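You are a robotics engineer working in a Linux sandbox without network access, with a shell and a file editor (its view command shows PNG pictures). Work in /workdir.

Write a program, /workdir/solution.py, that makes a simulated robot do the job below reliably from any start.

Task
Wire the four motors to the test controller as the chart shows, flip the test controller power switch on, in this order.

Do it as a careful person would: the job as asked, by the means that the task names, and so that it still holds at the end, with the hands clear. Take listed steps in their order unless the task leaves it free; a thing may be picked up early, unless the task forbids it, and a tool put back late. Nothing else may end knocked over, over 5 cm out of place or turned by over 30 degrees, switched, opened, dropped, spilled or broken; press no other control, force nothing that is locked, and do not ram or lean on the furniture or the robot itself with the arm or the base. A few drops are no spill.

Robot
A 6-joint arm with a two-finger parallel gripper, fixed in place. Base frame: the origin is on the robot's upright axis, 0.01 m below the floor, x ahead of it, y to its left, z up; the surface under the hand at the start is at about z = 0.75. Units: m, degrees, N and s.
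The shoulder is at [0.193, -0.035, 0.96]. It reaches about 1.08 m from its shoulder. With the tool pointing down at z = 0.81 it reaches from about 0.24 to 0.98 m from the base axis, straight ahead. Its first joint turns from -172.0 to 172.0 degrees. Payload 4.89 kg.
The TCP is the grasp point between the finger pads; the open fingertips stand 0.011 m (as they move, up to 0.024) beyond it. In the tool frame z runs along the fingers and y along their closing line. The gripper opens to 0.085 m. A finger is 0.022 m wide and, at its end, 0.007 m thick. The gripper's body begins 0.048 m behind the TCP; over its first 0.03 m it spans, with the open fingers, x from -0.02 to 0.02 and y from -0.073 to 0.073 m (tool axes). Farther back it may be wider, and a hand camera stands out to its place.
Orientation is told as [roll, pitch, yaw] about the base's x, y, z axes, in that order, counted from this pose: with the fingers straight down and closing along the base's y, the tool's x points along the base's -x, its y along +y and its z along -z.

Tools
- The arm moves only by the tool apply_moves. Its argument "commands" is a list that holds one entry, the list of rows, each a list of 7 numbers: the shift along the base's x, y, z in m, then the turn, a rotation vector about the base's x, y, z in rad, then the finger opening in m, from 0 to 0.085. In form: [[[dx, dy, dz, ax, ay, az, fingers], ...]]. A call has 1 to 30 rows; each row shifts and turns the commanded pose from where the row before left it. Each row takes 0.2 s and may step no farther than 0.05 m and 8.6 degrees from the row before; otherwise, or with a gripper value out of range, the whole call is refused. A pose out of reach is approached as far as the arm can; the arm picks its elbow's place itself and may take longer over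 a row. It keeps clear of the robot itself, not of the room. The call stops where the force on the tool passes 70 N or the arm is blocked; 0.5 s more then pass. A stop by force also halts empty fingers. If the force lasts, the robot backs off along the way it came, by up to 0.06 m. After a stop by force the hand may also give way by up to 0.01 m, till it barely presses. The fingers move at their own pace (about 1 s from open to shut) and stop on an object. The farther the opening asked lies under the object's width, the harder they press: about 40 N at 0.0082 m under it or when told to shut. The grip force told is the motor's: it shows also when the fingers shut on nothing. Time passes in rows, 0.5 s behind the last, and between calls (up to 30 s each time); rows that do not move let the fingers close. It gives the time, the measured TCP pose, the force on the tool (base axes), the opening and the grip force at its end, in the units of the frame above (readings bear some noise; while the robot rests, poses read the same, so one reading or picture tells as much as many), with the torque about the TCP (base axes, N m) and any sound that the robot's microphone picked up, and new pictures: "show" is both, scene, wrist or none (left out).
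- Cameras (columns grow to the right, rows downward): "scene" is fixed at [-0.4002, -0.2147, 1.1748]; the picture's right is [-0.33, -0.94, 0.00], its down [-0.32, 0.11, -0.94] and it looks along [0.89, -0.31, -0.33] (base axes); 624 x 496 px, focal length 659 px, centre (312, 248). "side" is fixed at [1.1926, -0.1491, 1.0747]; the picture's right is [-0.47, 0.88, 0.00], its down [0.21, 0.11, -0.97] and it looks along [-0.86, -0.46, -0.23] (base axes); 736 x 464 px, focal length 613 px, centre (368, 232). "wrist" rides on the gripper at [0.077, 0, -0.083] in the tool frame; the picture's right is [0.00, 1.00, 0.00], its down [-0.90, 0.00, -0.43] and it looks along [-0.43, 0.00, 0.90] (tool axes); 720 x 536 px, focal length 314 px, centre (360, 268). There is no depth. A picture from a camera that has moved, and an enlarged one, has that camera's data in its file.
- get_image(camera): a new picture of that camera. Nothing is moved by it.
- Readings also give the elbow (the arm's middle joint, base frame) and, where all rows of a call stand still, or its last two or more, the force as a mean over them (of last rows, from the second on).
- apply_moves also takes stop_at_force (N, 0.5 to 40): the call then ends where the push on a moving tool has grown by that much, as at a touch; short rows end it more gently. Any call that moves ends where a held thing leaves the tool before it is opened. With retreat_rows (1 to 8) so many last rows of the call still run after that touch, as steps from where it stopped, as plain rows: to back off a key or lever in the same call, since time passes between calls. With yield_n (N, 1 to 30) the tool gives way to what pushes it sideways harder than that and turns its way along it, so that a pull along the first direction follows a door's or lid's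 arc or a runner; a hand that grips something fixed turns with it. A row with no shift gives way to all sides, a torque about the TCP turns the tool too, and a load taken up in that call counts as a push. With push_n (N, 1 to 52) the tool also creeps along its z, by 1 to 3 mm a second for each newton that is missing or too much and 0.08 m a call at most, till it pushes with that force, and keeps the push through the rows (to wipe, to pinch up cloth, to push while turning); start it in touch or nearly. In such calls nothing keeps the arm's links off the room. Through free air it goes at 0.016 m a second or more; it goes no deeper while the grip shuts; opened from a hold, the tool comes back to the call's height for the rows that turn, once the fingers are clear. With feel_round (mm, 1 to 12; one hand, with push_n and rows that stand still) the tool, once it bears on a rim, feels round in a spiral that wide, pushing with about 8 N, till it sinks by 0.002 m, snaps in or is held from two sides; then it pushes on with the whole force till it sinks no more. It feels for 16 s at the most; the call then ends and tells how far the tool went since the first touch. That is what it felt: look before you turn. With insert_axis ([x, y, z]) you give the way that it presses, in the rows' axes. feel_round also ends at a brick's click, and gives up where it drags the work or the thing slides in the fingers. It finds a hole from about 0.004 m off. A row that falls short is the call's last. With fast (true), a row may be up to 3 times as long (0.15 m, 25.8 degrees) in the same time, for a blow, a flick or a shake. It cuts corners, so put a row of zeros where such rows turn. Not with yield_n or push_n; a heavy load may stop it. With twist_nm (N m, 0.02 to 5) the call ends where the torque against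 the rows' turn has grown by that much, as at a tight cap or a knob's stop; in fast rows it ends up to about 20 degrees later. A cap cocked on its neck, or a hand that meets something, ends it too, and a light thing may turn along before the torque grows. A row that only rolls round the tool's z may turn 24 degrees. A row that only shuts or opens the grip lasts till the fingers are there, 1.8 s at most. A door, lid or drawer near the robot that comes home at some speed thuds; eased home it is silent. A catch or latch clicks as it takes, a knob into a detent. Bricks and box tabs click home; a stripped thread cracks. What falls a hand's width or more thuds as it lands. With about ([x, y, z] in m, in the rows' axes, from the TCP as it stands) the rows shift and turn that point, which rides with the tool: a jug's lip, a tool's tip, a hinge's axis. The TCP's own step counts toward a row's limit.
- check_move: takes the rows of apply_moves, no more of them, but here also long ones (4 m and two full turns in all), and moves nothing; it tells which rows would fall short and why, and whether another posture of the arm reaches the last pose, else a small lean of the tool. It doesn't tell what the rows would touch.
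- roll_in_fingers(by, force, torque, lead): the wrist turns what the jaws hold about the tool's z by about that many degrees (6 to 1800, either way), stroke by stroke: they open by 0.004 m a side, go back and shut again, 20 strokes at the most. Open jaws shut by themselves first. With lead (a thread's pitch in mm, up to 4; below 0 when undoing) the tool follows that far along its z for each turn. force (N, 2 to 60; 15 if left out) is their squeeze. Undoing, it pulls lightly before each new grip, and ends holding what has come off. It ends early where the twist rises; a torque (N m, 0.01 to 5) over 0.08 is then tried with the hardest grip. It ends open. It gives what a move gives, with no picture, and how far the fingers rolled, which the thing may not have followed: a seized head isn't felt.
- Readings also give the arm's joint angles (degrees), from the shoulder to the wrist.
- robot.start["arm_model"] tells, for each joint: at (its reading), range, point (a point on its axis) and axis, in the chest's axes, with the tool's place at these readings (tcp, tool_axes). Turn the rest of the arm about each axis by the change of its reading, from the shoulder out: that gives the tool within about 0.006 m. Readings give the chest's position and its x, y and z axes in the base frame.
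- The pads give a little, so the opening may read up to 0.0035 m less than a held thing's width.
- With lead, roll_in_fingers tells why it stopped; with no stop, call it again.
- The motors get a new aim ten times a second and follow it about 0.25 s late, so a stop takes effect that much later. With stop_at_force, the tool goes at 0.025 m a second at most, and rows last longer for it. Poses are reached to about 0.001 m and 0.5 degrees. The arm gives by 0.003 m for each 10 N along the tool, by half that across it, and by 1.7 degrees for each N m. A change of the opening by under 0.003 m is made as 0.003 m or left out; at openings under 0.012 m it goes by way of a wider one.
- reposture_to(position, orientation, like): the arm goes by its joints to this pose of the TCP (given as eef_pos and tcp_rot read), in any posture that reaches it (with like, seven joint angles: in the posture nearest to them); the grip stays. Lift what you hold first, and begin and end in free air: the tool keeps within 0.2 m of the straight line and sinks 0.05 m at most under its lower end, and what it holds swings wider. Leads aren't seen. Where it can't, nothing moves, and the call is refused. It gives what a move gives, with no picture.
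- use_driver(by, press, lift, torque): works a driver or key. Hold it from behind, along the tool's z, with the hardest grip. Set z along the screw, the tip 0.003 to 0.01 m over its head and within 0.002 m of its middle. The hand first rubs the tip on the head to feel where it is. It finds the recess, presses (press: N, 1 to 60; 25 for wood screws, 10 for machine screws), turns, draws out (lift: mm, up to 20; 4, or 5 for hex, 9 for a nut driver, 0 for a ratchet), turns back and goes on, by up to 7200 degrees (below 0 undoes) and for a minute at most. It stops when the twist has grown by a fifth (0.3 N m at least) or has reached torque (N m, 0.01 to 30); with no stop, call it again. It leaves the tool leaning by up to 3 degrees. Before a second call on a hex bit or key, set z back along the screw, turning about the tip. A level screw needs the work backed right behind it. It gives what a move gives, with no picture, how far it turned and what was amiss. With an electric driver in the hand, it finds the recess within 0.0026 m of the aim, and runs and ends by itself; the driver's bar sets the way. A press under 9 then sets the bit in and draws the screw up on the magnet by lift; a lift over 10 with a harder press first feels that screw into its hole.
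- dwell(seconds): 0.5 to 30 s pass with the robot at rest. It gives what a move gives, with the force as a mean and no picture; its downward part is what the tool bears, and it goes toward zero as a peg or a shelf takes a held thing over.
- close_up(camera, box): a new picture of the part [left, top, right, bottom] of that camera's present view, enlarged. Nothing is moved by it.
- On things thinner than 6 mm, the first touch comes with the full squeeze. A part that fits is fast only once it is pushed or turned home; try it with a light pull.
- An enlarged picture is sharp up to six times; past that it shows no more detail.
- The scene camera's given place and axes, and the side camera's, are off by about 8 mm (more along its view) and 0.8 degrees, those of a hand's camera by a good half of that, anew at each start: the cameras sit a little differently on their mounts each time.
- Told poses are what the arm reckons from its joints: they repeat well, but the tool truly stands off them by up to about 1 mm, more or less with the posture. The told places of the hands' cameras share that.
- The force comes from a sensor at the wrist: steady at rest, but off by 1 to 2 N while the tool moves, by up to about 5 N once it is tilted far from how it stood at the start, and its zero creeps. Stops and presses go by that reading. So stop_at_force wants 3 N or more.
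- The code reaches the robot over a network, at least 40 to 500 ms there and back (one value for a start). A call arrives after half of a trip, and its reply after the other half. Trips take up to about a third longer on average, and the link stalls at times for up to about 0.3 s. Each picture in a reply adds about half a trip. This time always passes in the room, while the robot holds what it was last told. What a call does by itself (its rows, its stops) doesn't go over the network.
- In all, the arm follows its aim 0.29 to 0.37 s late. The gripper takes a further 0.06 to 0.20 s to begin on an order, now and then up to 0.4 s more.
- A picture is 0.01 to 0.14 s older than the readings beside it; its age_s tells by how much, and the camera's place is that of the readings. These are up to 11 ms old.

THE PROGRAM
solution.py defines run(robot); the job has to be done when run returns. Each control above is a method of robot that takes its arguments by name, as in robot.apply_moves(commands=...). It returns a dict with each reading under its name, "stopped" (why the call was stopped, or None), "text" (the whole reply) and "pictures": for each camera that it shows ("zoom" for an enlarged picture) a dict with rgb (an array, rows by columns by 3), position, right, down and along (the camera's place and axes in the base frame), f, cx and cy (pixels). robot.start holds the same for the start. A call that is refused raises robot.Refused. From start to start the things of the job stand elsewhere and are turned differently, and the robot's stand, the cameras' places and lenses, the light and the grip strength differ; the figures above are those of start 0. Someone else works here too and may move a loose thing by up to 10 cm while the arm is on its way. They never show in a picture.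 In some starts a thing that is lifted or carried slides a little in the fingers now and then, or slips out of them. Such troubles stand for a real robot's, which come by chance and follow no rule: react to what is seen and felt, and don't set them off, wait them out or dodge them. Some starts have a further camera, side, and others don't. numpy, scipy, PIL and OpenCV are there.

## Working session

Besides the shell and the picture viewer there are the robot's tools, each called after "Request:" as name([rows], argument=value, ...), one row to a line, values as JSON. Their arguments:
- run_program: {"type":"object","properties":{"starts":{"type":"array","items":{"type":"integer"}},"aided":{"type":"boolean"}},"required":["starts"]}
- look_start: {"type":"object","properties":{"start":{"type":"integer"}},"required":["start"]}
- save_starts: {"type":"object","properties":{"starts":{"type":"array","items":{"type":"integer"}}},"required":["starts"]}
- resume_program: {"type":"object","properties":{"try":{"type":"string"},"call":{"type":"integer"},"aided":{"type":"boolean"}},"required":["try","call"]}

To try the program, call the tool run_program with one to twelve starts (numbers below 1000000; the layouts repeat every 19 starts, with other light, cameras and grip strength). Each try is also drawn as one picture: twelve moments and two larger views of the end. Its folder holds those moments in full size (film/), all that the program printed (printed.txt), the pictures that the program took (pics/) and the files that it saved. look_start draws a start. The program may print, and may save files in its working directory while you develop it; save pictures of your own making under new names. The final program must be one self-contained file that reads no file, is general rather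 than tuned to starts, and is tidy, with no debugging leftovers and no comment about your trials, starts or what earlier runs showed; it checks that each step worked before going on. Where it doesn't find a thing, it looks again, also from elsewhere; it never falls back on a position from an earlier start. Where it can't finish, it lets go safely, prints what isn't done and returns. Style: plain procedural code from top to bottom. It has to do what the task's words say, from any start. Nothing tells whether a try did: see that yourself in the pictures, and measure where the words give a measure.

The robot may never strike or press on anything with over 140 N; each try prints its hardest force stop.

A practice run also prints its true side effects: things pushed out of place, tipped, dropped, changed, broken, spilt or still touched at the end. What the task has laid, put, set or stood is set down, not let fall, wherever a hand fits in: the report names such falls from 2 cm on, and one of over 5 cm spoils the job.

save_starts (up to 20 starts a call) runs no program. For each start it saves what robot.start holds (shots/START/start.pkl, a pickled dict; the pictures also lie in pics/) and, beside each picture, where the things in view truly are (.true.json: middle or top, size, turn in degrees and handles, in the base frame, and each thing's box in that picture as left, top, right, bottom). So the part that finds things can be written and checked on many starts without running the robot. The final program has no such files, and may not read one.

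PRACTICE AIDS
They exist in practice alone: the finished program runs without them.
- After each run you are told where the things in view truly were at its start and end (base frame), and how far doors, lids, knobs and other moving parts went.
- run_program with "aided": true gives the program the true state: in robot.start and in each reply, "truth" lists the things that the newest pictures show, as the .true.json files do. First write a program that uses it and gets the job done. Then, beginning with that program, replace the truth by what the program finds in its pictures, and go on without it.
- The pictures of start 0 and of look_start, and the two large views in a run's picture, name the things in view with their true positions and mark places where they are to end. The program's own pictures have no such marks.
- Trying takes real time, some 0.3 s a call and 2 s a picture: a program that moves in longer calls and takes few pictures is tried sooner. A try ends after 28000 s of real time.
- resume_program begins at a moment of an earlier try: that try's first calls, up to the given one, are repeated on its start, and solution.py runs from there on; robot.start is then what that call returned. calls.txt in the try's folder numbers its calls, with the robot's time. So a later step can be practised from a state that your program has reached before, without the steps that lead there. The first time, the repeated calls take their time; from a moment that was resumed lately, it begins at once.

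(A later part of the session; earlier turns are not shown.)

Request:
run_program(starts=[0], aided=true)

```text
start 0: the program ran to its end; ended at 33 s after 25 calls; force stops 0; side effects: none; picture: runs/002_start0/film.png
truly, at the start (base frame, m): red lead middle [0.364, -0.605, 0.753]; red plug middle [0.586, -0.631, 0.757], turned -97.0 degrees; red plug middle [0.143, -0.566, 0.757], turned 86.0 degrees; green lead middle [0.499, -0.447, 0.754]; green plug middle [0.722, -0.421, 0.757], turned -84.0 degrees; green plug middle [0.277, -0.485, 0.757], turned 102.0 degrees; blue lead middle [0.479, -0.564, 0.753]; blue plug middle [0.701, -0.525, 0.757], turned -80.0 degrees; blue plug middle [0.265, -0.63, 0.757], turned 116.0 degrees; yellow lead middle [0.353, -0.458, 0.753]; yellow plug middle [0.573, -0.465, 0.757], turned -78.0 degrees; yellow plug middle [0.131, -0.442, 0.757], turned 92.0 degrees; test controller power switch middle [0.387, -0.722, 0.832], turned to -22.0 degrees (shut -22.0, open 22.0)
truly, at the end (base frame, m): red lead middle [0.364, -0.605, 0.753]; red plug middle [0.586, -0.631, 0.757], turned -97.0 degrees; red plug middle [0.143, -0.566, 0.757], turned 86.0 degrees; green lead middle [0.499, -0.447, 0.754]; green plug middle [0.722, -0.421, 0.757], turned -84.0 degrees; green plug middle [0.277, -0.485, 0.757], turned 102.0 degrees; blue lead middle [0.479, -0.564, 0.753]; blue plug middle [0.701, -0.525, 0.757], turned -80.0 degrees; blue plug middle [0.265, -0.63, 0.757], turned 116.0 degrees; yellow lead middle [0.353, -0.458, 0.753]; yellow plug middle [0.573, -0.465, 0.757], turned -78.0 degrees; yellow plug middle [0.131, -0.442, 0.757], turned 92.0 degrees; test controller power switch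 middle [0.387, -0.722, 0.832], turned to -22.0 degrees (shut -22.0, open 22.0); wiring chart middle [0.561, -0.885, 0.863], turned -178.0 degrees; new hot end middle [1.03, -0.569, 0.788], turned -176.0 degrees
truly, parts that move: test controller power switch turns from -22 (shut) to 22 (open) degrees: -22 at the start, -22 to -22 on the way, -22 at the end
41.9] | elbow: [0.2571, -0.3039, 1.182] | joints allow a turn about the tool's z of: [130.0, -210.0] | chest position: [-0.0, -0.0001, 0.9601] | chest axes: [[1.0, 0.0, 0.0], [0.0, 1.0, 0.0], [0.0, 0.0, 1.0]]
{'stopped': None, 'text': 'taken', 'taken': ''} {'wrist': {'position': array([ 0.6235, -0.5586,  0.8832]), 'right': array([ 0.9846, -0.1748, -0.0017]), 'down': array([-0.1571, -0.889 ,  0.4301]), 'along': array([-0.0767, -0.4231, -0.9028]), 'f': 313.6, 'cx': 360.0, 'cy': 268.0, 'age_s': 0.054, 'rgb': (536, 720, 3)}}
want [ 0.65  -0.639  0.785] time: 30.0 | eef_pos: [0.6596, -0.6367, 0.7897] | tcp_rot: [0.8, -0.6, 174.9] | force: [25.1, -0.9, 5.9] | ft_torque: [-0.1, 0.64, 1.18] | opening: 0.0403 | grip_force: 0.3 | joint angles: [-55.3, 65.3, 0.0, 40.4, 105.9, 90.9, 129.8] | elbow: [0.2861, -0.3142, 1.137] | joints allow a turn about the tool's z of: [40.0, -300.0] | chest position: [0.0004, -0.0, 0.9601] | chest axes: [[1.0, 0.0, -0.0005], [0.0, 1.0, -0.0001], [0.0005, 0.0001, 1.0]]
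{'stopped': None, 'text': 'taken', 'taken': ''} {'wrist': {'position': array([ 0.7366, -0.6423,  0.8718]), 'right': array([-0.0889, -0.996 ,  0.0133]), 'down': array([-0.8943,  0.0856,  0.4394]), 'along': array([-0.4387,  0.0272, -0.8982]), 'f': 313.6, 'cx': 360.0, 'cy': 268.0, 'age_s': 0.047, 'rgb': (536, 720, 3)}}
{'stopped': None, 'text': '4.00 times; it has an f, cx and cy of its own', '4.00 times; it has an f, cx and cy of its own': ''} {'zoom': {'position': array([ 0.7366, -0.6423,  0.8718]), 'right': array([-0.0886, -0.996 ,  0.0135]), 'down': array([-0.8943,  0.0855,  0.4392]), 'along': array([-0.4386,  0.0269, -0.8983]), 'f': 1254.3, 'cx': 360.0, 'cy': 672.0, 'age_s': 0.055, 'rgb': (536, 720, 3)}}
want [ 0.65  -0.639  0.85 ] time: 32.5 | eef_pos: [0.6405, -0.641, 0.8447] | tcp_rot: [-0.6, 0.7, 171.0] | force: [0.1, -0.6, -0.6] | ft_torque: [0.08, 0.01, -0.01] | opening: 0.0 | grip_force: 29.2 | joint angles: [-57.0, 60.7, 0.0, 41.4, 102.0, 89.1, 132.0] | elbow: [0.2681, -0.307, 1.1679] | joints allow a turn about the tool's z of: [40.0, -300.0] | chest position: [-0.0, -0.0001, 0.9601] | chest axes: [[1.0, 0.0, 0.0], [0.0, 1.0, 0.0], [0.0, 0.0, 1.0]]
{'stopped': None, 'text': 'taken', 'taken': ''} {'wrist': {'position': array([ 0.7153, -0.6538,  0.9287]), 'right': array([-0.1561, -0.9876, -0.0125]), 'down': array([-0.897 ,  0.1366,  0.4204]), 'along': array([-0.4135,  0.0768, -0.9073]), 'f': 313.6, 'cx': 360.0, 'cy': 268.0, 'age_s': 0.033, 'rgb': (536, 720, 3)}}
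```

```bash
cd /workdir && ls runs/002_start0 runs/002_start0/pics; cat runs/002_start0/calls.txt | cut -c1-150; grep want runs/002_start0/printed.txt | cut -c1-260
```

```text
runs/002_start0:
calls.txt
film
film.png
log.pkl
pics
printed.txt
solution.py

runs/002_start0/pics:
000_scene.json
000_scene.png
000_side.json
000_side.png
000_wrist.json
000_wrist.png
002_wrist.json
002_wrist.png
005_wrist.json
005_wrist.png
007_wrist.json
007_wrist.png
009_wrist.json
009_wrist.png
011_zoom.json
011_zoom.png
013_wrist.json
013_wrist.png
014_zoom.json
014_zoom.png
017_wrist.json
017_wrist.png
018_zoom.json
018_zoom.png
020_wrist.json
020_wrist.png
021_zoom.json
021_zoom.png
024_wrist.json
024_wrist.png
026_wrist.json
026_wrist.png
027_zoom.json
027_zoom.png
030_wrist.json
030_wrist.png
1 3.3 s apply_moves
2 3.7 s get_image
3 5.6 s apply_moves
4 6.0 s get_image
5 8.4 s apply_moves
6 8.7 s get_image
7 10.5 s apply_moves
8 10.9 s get_image
9 11.3 s close_up
10 13.6 s apply_moves
11 13.9 s get_image
12 14.5 s close_up
13 17.7 s apply_moves
14 18.0 s get_image
15 18.5 s close_up
16 21.8 s apply_moves
17 22.1 s get_image
18 22.6 s close_up
19 26.2 s apply_moves
20 26.6 s get_image
21 30.0 s apply_moves
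22 30.3 s get_image
23 30.9 s close_up
24 32.5 s apply_moves
25 32.8 s get_image
want [ 0.42 -0.58  1.08] time: 3.3 | eef_pos: [0.4207, -0.5793, 1.0798] | tcp_rot: [0.1, -0.1, -89.8] | force: [0.2, -0.7, -0.2] | ft_torque: [0.1, 0.01, 0.0] | opening: 0.0851 | grip_force: 0.1 | joint angles: [-69.4, 24.7, 0.0, 68.9, 93.7, 90.0, 20.4] | elbo
want [ 0.42 -0.58  1.08] time: 5.6 | eef_pos: [0.4194, -0.5801, 1.0804] | tcp_rot: [-0.2, 25.0, -90.2] | force: [0.8, -0.1, 0.2] | ft_torque: [0.02, 0.1, 0.0] | opening: 0.0851 | grip_force: 0.1 | joint angles: [-72.2, 41.4, 0.0, 39.5, 56.9, 82.7, 16.4] | elbo
want [ 0.42 -0.58  0.9 ] time: 8.4 | eef_pos: [0.4202, -0.5804, 0.8999] | tcp_rot: [0.1, 0.2, -85.3] | force: [0.3, 0.4, 0.5] | ft_torque: [-0.05, 0.06, 0.02] | opening: 0.0851 | grip_force: 0.0 | joint angles: [-69.6, 31.5, 0.0, 85.8, 117.2, 89.8, 15.8] | elb
want [ 0.42 -0.62  0.8 ] time: 10.5 | eef_pos: [0.4193, -0.62, 0.8] | tcp_rot: [0.0, 0.2, -85.4] | force: [0.2, -0.1, 0.1] | ft_torque: [0.04, 0.03, 0.01] | opening: 0.0851 | grip_force: 0.1 | joint angles: [-70.7, 42.6, 0.0, 83.5, 125.9, 89.9, 14.7] | elbow: 
want [ 0.24 -0.64  0.8 ] time: 13.6 | eef_pos: [0.2401, -0.6399, 0.8002] | tcp_rot: [0.2, -0.4, -85.3] | force: [0.7, -0.7, -0.5] | ft_torque: [0.12, 0.11, 0.01] | opening: 0.0851 | grip_force: 0.0 | joint angles: [-86.0, 36.8, 0.0, 94.5, 131.7, 89.8, -0.7] | 
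want [ 0.62 -0.61  0.8 ] time: 17.7 | eef_pos: [0.6203, -0.6095, 0.7999] | tcp_rot: [-0.4, 0.3, -85.4] | force: [0.3, -0.6, -0.1] | ft_torque: [0.1, 0.01, 0.0] | opening: 0.0851 | grip_force: 0.0 | joint angles: [-56.7, 57.0, 0.0, 55.4, 112.0, 90.2, 28.8] | el
want [ 0.586 -0.631  0.8  ] time: 21.8 | eef_pos: [0.5862, -0.6312, 0.7998] | tcp_rot: [0.0, -0.1, -7.1] | force: [0.7, -0.1, -0.6] | ft_torque: [0.06, 0.11, 0.0] | opening: 0.0403 | grip_force: 0.1 | joint angles: [-59.6, 55.8, 0.0, 57.9, 113.7, 89.9, -52.4] 
want [ 0.61  -0.634  0.8  ] time: 26.2 | eef_pos: [0.6104, -0.634, 0.8004] | tcp_rot: [0.0, -0.1, -100.1] | force: [0.3, 0.1, -0.4] | ft_torque: [-0.01, 0.04, -0.01] | opening: 0.0403 | grip_force: 0.1 | joint angles: [-58.2, 58.5, 0.0, 52.3, 110.9, 90.1, 41.9
want [ 0.65  -0.639  0.785] time: 30.0 | eef_pos: [0.6596, -0.6367, 0.7897] | tcp_rot: [0.8, -0.6, 174.9] | force: [25.1, -0.9, 5.9] | ft_torque: [-0.1, 0.64, 1.18] | opening: 0.0403 | grip_force: 0.3 | joint angles: [-55.3, 65.3, 0.0, 40.4, 105.9, 90.9, 129.8
want [ 0.65  -0.639  0.85 ] time: 32.5 | eef_pos: [0.6405, -0.641, 0.8447] | tcp_rot: [-0.6, 0.7, 171.0] | force: [0.1, -0.6, -0.6] | ft_torque: [0.08, 0.01, -0.01] | opening: 0.0 | grip_force: 29.2 | joint angles: [-57.0, 60.7, 0.0, 41.4, 102.0, 89.1, 132.0] 
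```

View /workdir/runs/002_start0/film.png

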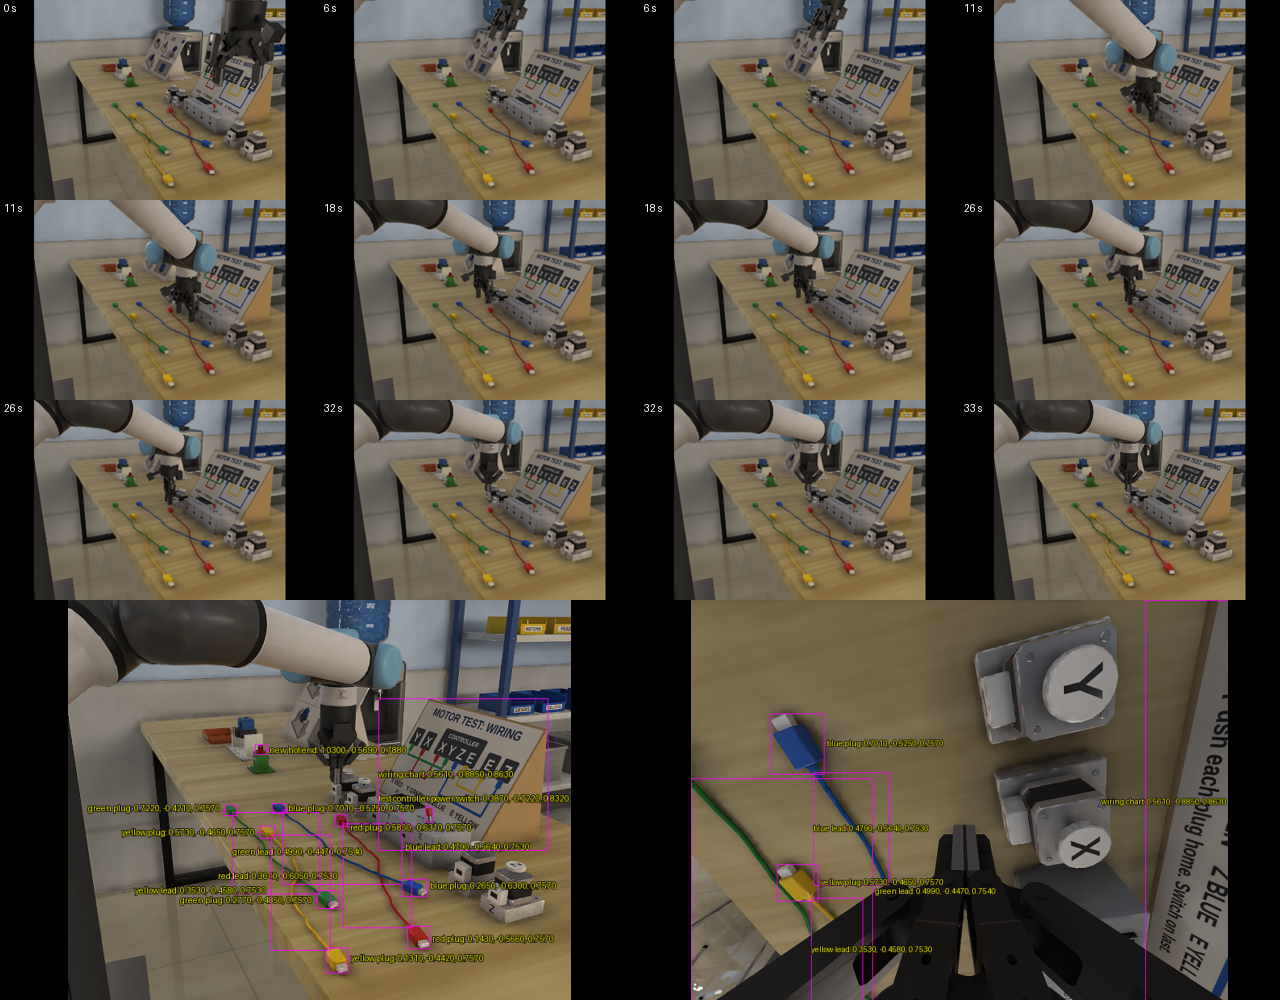

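```bash
cd /workdir && cat > mont.py <<'EOF'
import sys, cv2, numpy as np
def mont(ims, cols, out, size=(720,536), names=None):
    L=[]
    for i,im in enumerate(ims):
        if isinstance(im,str):
            nm=im.split('/')[-1]; im=cv2.imread(im)
        else: nm=names[i] if names else ''
        im=cv2.resize(im,size,interpolation=cv2.INTER_AREA); cv2.putText(im,nm,(5,18),0,0.55,(0,255,255),1); L.append(im)
    while len(L)%cols: L.append(np.zeros_like(L[0]))
    cv2.imwrite(out,np.vstack([np.hstack(L[i:i+cols]) for i in range(0,len(L),cols)]))
if __name__=='__main__':
    w=int(sys.argv[3]); mont(sys.argv[4:],int(sys.argv[2]),sys.argv[1],(w,w*536//720))
EOF
P=runs/002_start0/pics; python3 mont.py tmp/a.png 2 720 $P/002_wrist.png $P/005_wrist.png $P/007_wrist.png $P/009_wrist.png;  python3 mont.py tmp/b.png 2 720 $P/011_zoom.png $P/013_wrist.png $P/014_zoom.png $P/020_wrist.png $P/021_zoom.png $P/027_zoom.png
```

```text
(no output)
```

View /workdir/tmp/a.png

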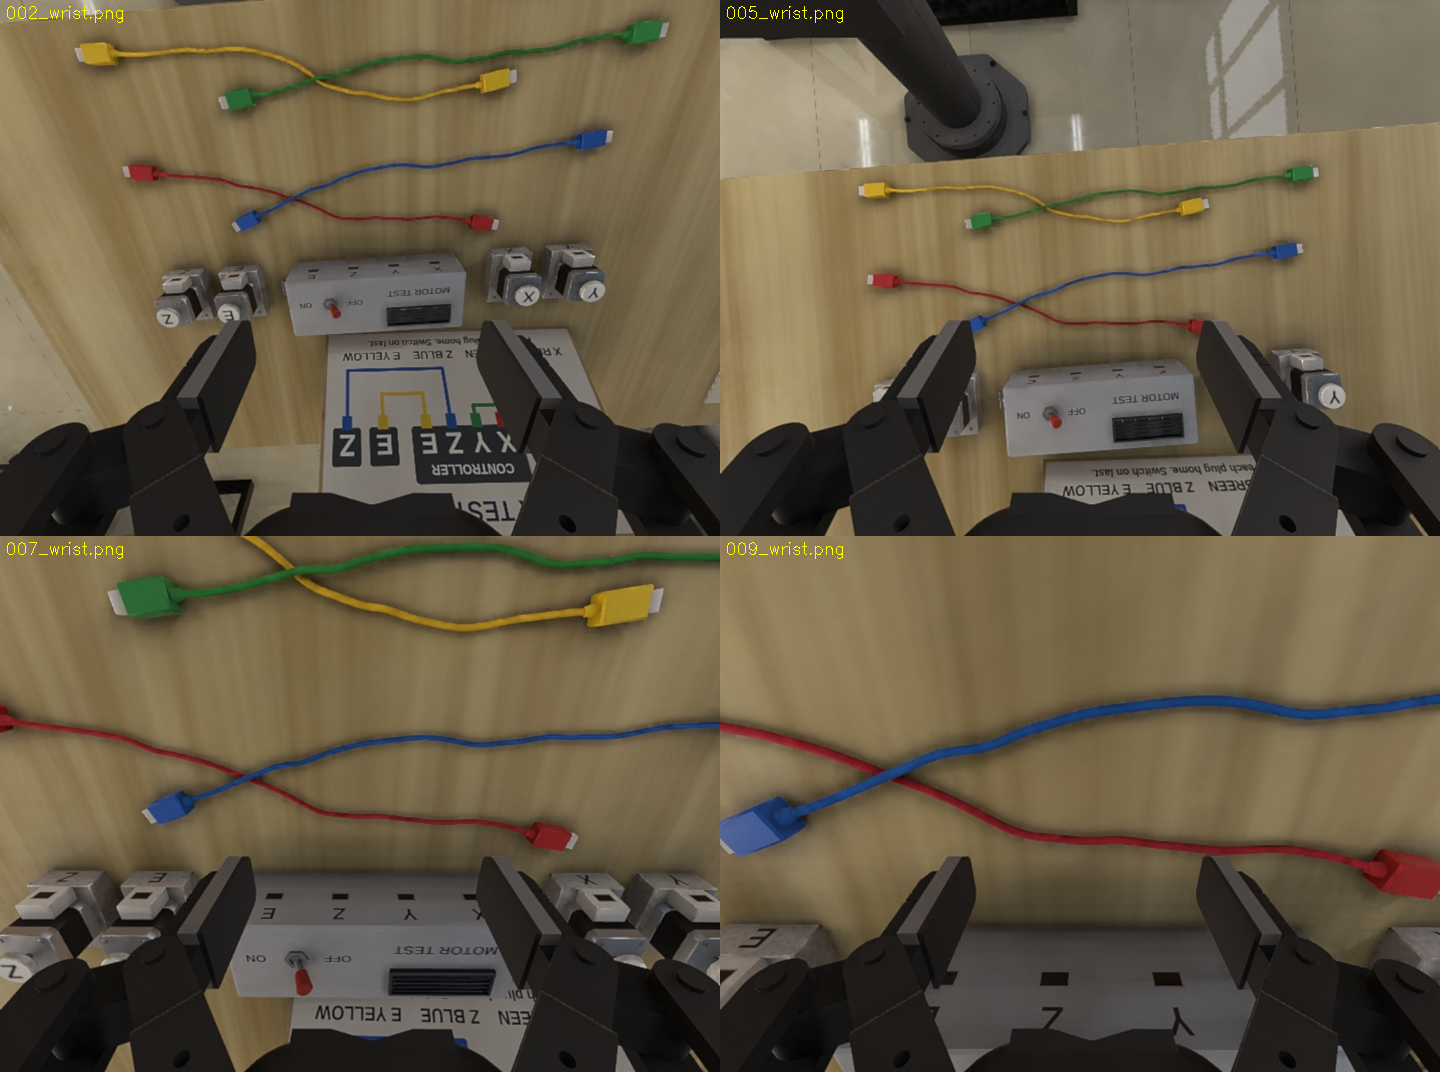

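View /workdir/tmp/b.png

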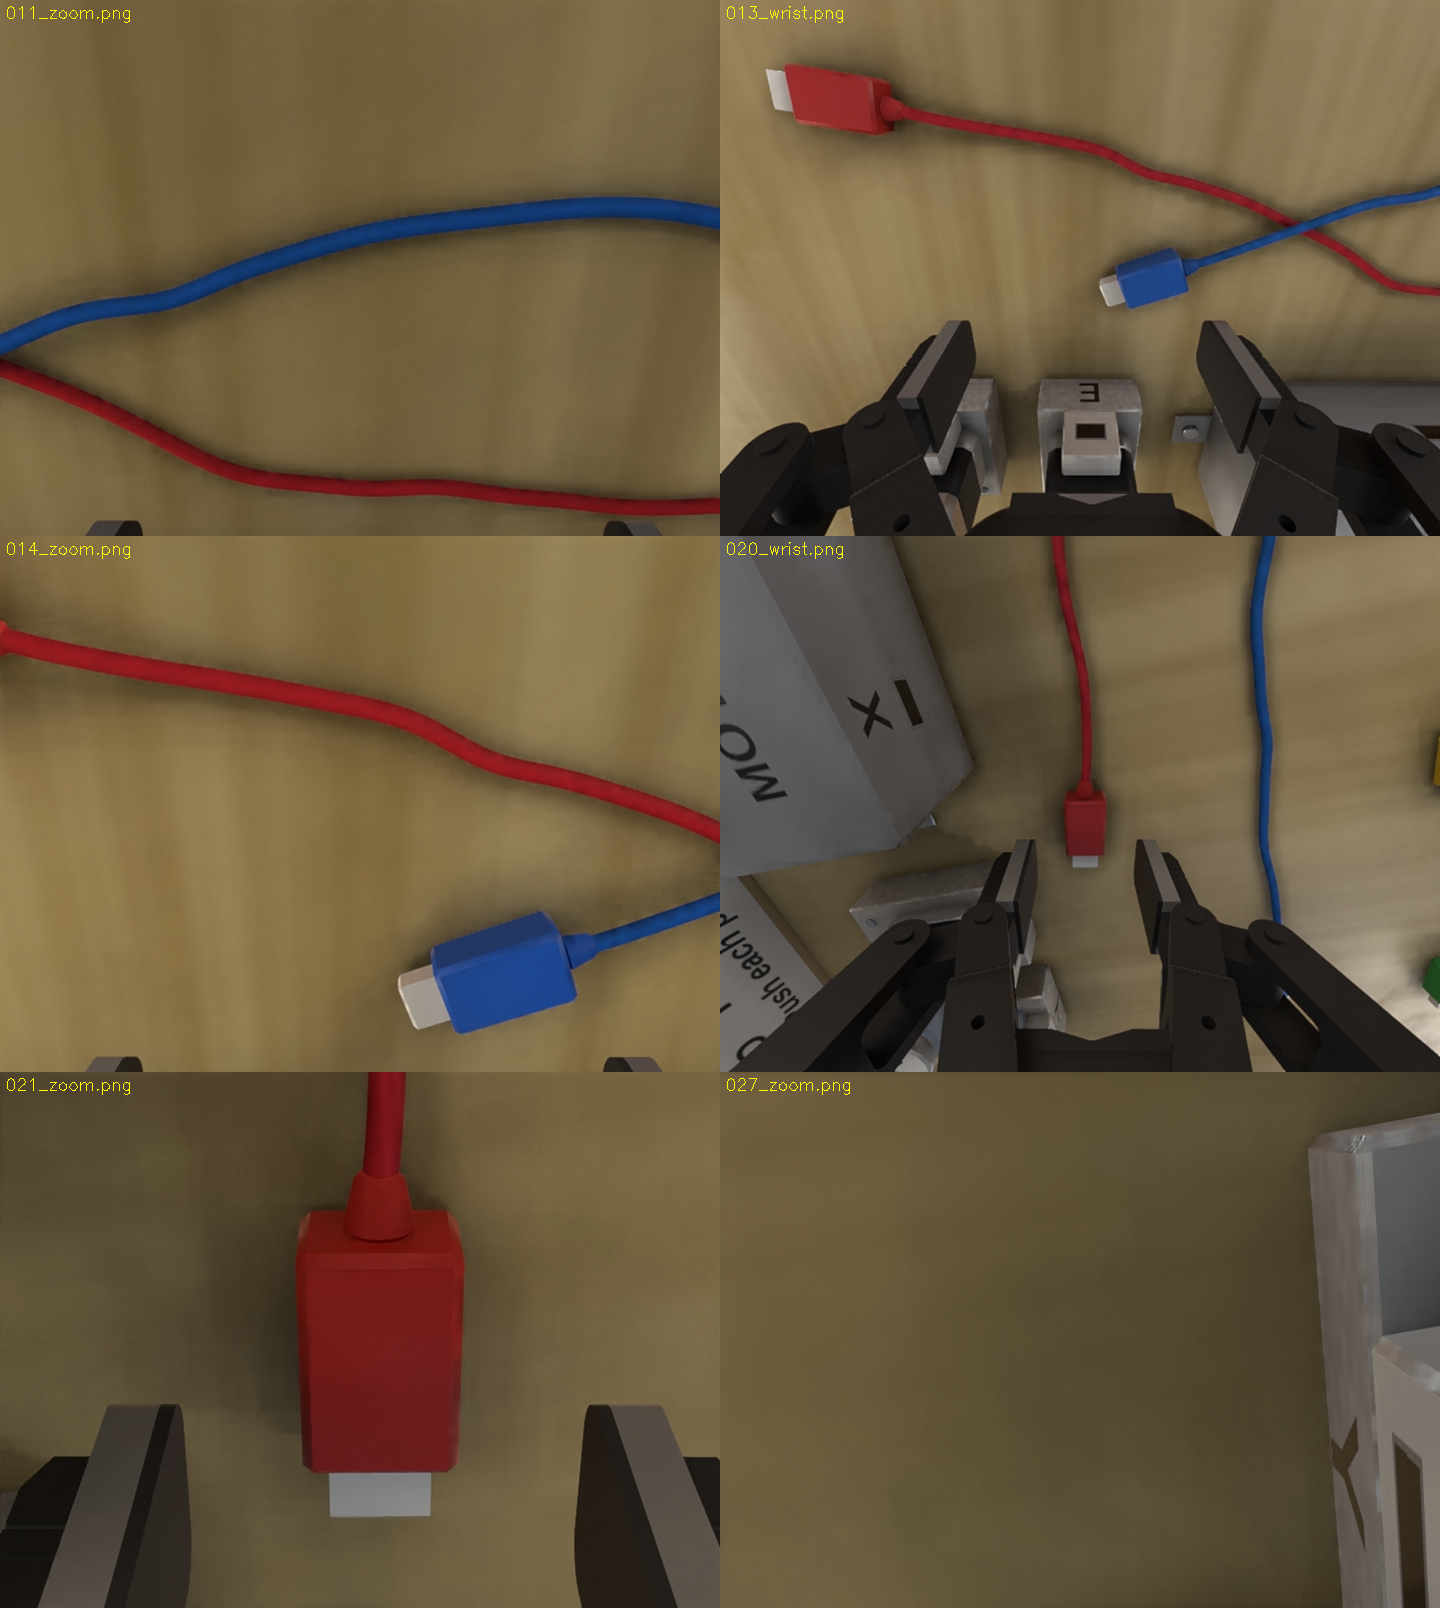

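```bash
cd /workdir && cat > base.py <<'EOF'
import numpy as np, pickle
from scipy.spatial.transform import Rotation as Rot

R0 = np.diag([-1.0, 1.0, -1.0])
S = {}
LOG = []

def rot_of(r):
    return Rot.from_euler('xyz', r['tcp_rot'], degrees=True).as_matrix() @ R0

def tool_rot(yaw, pitch=0.0, roll=0.0):
    return Rot.from_euler('xyz', [roll, pitch, yaw], degrees=True).as_matrix() @ R0

def init(robot):
    S['r'] = robot.start; S['p'] = np.array(robot.start['eef_pos']); S['R'] = rot_of(robot.start)

def show(tag):
    r = S['r']
    print(tag, ' | '.join(l for l in r['text'].split('\n') if not l.startswith(('chest', 'elbow', 'joint'))))

def go(robot, p, R, f, step=0.04, still=0, **kw):
    d = np.array(p) - S['p']
    w = Rot.from_matrix(R @ S['R'].T).as_rotvec()
    n = int(max(1, np.ceil(np.linalg.norm(d) / step), np.ceil(np.degrees(np.linalg.norm(w)) / 8)))
    rows = [[*(d / n), *(w / n), f]] * n + [[0] * 6 + [f]] * still
    S['r'] = robot.apply_moves(commands=[[[float(v) for v in x] for x in rows]], **kw)
    S['p'] = np.array(p, float); S['R'] = R
    show('want %s' % np.round(p, 4))
    return S['r']

def snap(robot, box=None, cam='wrist'):
    r = robot.get_image(camera=cam) if box is None else robot.close_up(camera=cam, box=[int(b) for b in box])
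    LOG.append((dict(S['r']), r))
    return r

def look(robot, target, dist, R, f=0.085):
    along = R @ np.array([-0.43, 0, 0.903])
    go(robot, np.array(target) - along * dist - R @ np.array([0.077, 0, -0.083]), R, f, still=2)
EOF
cat base.py > solution.py; cat >> solution.py <<'EOF'

def run(robot):
    init(robot)
    c = np.array([0.43, -0.69, 0.78])
    go(robot, [0.42, -0.58, 1.08], tool_rot(-90), 0.085, still=2); snap(robot)
    for yaw, pitch, roll, d in [(-90, -25, 0, 0.30), (-50, -20, 0, 0.30), (-130, -20, 0, 0.30), (-90, -10, 25, 0.3), (-90, -10, -25, 0.3), (-85, 0, 0, 0.25), (-85, -35, 0, 0.22)]:
        look(robot, c, d, tool_rot(yaw, pitch, roll)); snap(robot)
    snap(robot, [270, 201, 450, 335])
    snap(robot, [450, 201, 630, 335])
    for m in ([0.21, -0.71, 0.78], [0.63, -0.67, 0.78]):
        for yaw in (-55, -85, -115):
            look(robot, m, 0.22, tool_rot(yaw, -30)); snap(robot); snap(robot, [270, 201, 450, 335])
    c = np.array([0.701, -0.525, 0.757])
    for yaw in (-170, -125, -80, -35, 10):
        look(robot, c, 0.16, tool_rot(yaw, -15)); snap(robot, [300, 223, 420, 313])
    look(robot, c, 0.17, tool_rot(10, 25)); snap(robot, [300, 223, 420, 313])
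    pickle.dump(LOG, open('log.pkl', 'wb'))
EOF
```

```text
(no output)
```

Request:
run_program(starts=[0], aided=true)

```text
start 0: the program ran to its end; ended at 68 s after 48 calls; force stops 0; side effects: none; picture: runs/003_start0/film.png
truly, at the start (base frame, m): red lead middle [0.364, -0.605, 0.753]; red plug middle [0.586, -0.631, 0.757], turned -97.0 degrees; red plug middle [0.143, -0.566, 0.757], turned 86.0 degrees; green lead middle [0.499, -0.447, 0.754]; green plug middle [0.722, -0.421, 0.757], turned -84.0 degrees; green plug middle [0.277, -0.485, 0.757], turned 102.0 degrees; blue lead middle [0.479, -0.564, 0.753]; blue plug middle [0.701, -0.525, 0.757], turned -80.0 degrees; blue plug middle [0.265, -0.63, 0.757], turned 116.0 degrees; yellow lead middle [0.353, -0.458, 0.753]; yellow plug middle [0.573, -0.465, 0.757], turned -78.0 degrees; yellow plug middle [0.131, -0.442, 0.757], turned 92.0 degrees; test controller power switch middle [0.387, -0.722, 0.832], turned to -22.0 degrees (shut -22.0, open 22.0)
truly, at the end (base frame, m): red lead middle [0.364, -0.605, 0.753]; red plug middle [0.586, -0.631, 0.757], turned -97.0 degrees; red plug middle [0.143, -0.566, 0.757], turned 86.0 degrees; green lead middle [0.499, -0.447, 0.754]; green plug middle [0.722, -0.421, 0.757], turned -84.0 degrees; green plug middle [0.277, -0.485, 0.757], turned 102.0 degrees; blue lead middle [0.479, -0.564, 0.753]; blue plug middle [0.701, -0.525, 0.757], turned -80.0 degrees; blue plug middle [0.265, -0.63, 0.757], turned 116.0 degrees; yellow lead middle [0.353, -0.458, 0.753]; yellow plug middle [0.573, -0.465, 0.757], turned -78.0 degrees; yellow plug middle [0.131, -0.442, 0.757], turned 92.0 degrees; test controller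 power switch middle [0.387, -0.722, 0.832], turned to -22.0 degrees (shut -22.0, open 22.0); wiring chart middle [0.561, -0.885, 0.863], turned -178.0 degrees
truly, parts that move: test controller power switch turns from -22 (shut) to 22 (open) degrees: -22 at the start, -22 to -22 on the way, -22 at the end
| mean force: [-0.43, -0.21, -0.99] | ft_torque: [-0.01, -0.09, 0.07] | opening: 0.0851 | grip_force: 0.1
want [ 0.2409 -0.6438  0.8714] time: 37.2 | eef_pos: [0.2415, -0.6429, 0.8717] | tcp_rot: [0.3, -29.9, -115.0] | force: [-0.3, 0.6, -1.3] | mean force: [-0.26, 0.7, -1.3] | ft_torque: [-0.11, 0.0, 0.06] | opening: 0.0851 | grip_force: 0.0
want [ 0.5881 -0.6101  0.8714] time: 41.4 | eef_pos: [0.5895, -0.6096, 0.8722] | tcp_rot: [0.1, -29.9, -54.8] | force: [0.0, -0.6, -0.5] | mean force: [0.69, -0.5, -0.72] | ft_torque: [0.04, -0.02, 0.05] | opening: 0.0851 | grip_force: 0.1
want [ 0.6236 -0.5972  0.8714] time: 44.7 | eef_pos: [0.6246, -0.5969, 0.8717] | tcp_rot: [0.2, -30.1, -85.0] | force: [-0.9, 0.5, -0.9] | mean force: [-0.3, 0.16, -1.08] | ft_torque: [-0.08, -0.11, 0.08] | opening: 0.0851 | grip_force: 0.0
want [ 0.6609 -0.6038  0.8714] time: 47.9 | eef_pos: [0.6613, -0.6027, 0.8722] | tcp_rot: [0.4, -30.3, -115.2] | force: [0.0, 0.5, -1.3] | mean force: [-0.36, 0.61, -1.18] | ft_torque: [-0.11, 0.02, 0.04] | opening: 0.0851 | grip_force: 0.0
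want [ 0.7089 -0.5236  0.8185] time: 52.0 | eef_pos: [0.7098, -0.5236, 0.8187] | tcp_rot: [0.1, -14.8, -169.8] | force: [0.8, 0.0, -1.0] | mean force: [0.53, 0.37, -0.8] | ft_torque: [0.02, 0.14, -0.01] | opening: 0.0851 | grip_force: 0.1
want [ 0.7056 -0.5185  0.8185] time: 55.1 | eef_pos: [0.7067, -0.518, 0.8191] | tcp_rot: [0.1, -14.9, -125.0] | force: [0.2, 0.4, -1.1] | mean force: [0.16, 0.26, -0.88] | ft_torque: [-0.05, 0.04, 0.02] | opening: 0.0851 | grip_force: 0.1
want [ 0.6996 -0.5171  0.8185] time: 58.3 | eef_pos: [0.7009, -0.5165, 0.8192] | tcp_rot: [-0.1, -14.9, -79.9] | force: [0.1, -0.1, -0.6] | mean force: [0.46, -0.26, -0.43] | ft_torque: [0.03, 0.02, 0.01] | opening: 0.0851 | grip_force: 0.1
want [ 0.6945 -0.5204  0.8185] time: 61.4 | eef_pos: [0.695, -0.5199, 0.8192] | tcp_rot: [-0.1, -14.9, -35.1] | force: [0.6, -0.1, -0.7] | mean force: [0.5, -0.17, -0.33] | ft_torque: [0.04, 0.08, 0.01] | opening: 0.0851 | grip_force: 0.1
want [ 0.6931 -0.5264  0.8185] time: 64.5 | eef_pos: [0.6941, -0.5257, 0.8194] | tcp_rot: [-0.1, -14.8, 9.9] | force: [0.2, -1.0, 0.0] | mean force: [0.34, -0.65, 0.08] | ft_torque: [0.15, 0.06, 0.04] | opening: 0.0851 | grip_force: 0.1
want [ 0.7338 -0.5192  0.8193] time: 67.5 | eef_pos: [0.7321, -0.5179, 0.8194] | tcp_rot: [-0.1, 23.6, 10.1] | force: [0.7, 0.6, -0.6] | mean force: [-0.59, 1.16, 0.31] | ft_torque: [-0.03, 0.12, 0.03] | opening: 0.0851 | grip_force: 0.1
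```

```bash
cd /workdir && P=runs/003_start0/pics; ls $P/*.png | tr '\n' ' '; python3 - <<'EOF'
import pickle,cv2,numpy as np
from mont import mont
L=pickle.load(open('runs/003_start0/log.pkl','rb'))
ims=[list(r['pictures'].values())[0]['rgb'][:,:,::-1].copy() for _,r in L]
print(len(ims))
mont([ims[i] for i in (1,2,4,7,8,12,13,17,22,24,25,27)],3,'tmp/a.png',(600,447),[str(i) for i in (1,2,4,7,8,12,13,17,22,24,25,27)])
EOF
```

```text
runs/003_start0/pics/000_scene.png runs/003_start0/pics/000_side.png runs/003_start0/pics/000_wrist.png runs/003_start0/pics/002_wrist.png runs/003_start0/pics/005_wrist.png runs/003_start0/pics/007_wrist.png runs/003_start0/pics/010_wrist.png runs/003_start0/pics/012_wrist.png runs/003_start0/pics/015_wrist.png runs/003_start0/pics/017_wrist.png runs/003_start0/pics/020_wrist.png runs/003_start0/pics/021_zoom.png runs/003_start0/pics/022_zoom.png runs/003_start0/pics/024_wrist.png runs/003_start0/pics/025_zoom.png runs/003_start0/pics/028_wrist.png runs/003_start0/pics/029_zoom.png runs/003_start0/pics/032_wrist.png runs/003_start0/pics/033_zoom.png runs/003_start0/pics/035_wrist.png runs/003_start0/pics/036_zoom.png runs/003_start0/pics/039_wrist.png runs/003_start0/pics/040_zoom.png runs/003_start0/pics/043_wrist.png runs/003_start0/pics/044_zoom.png runs/003_start0/pics/046_zoom.png runs/003_start0/pics/049_zoom.png runs/003_start0/pics/051_zoom.png runs/003_start0/pics/054_zoom.png runs/003_start0/pics/056_zoom.png runs/003_start0/pics/059_zoom.png 28
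```

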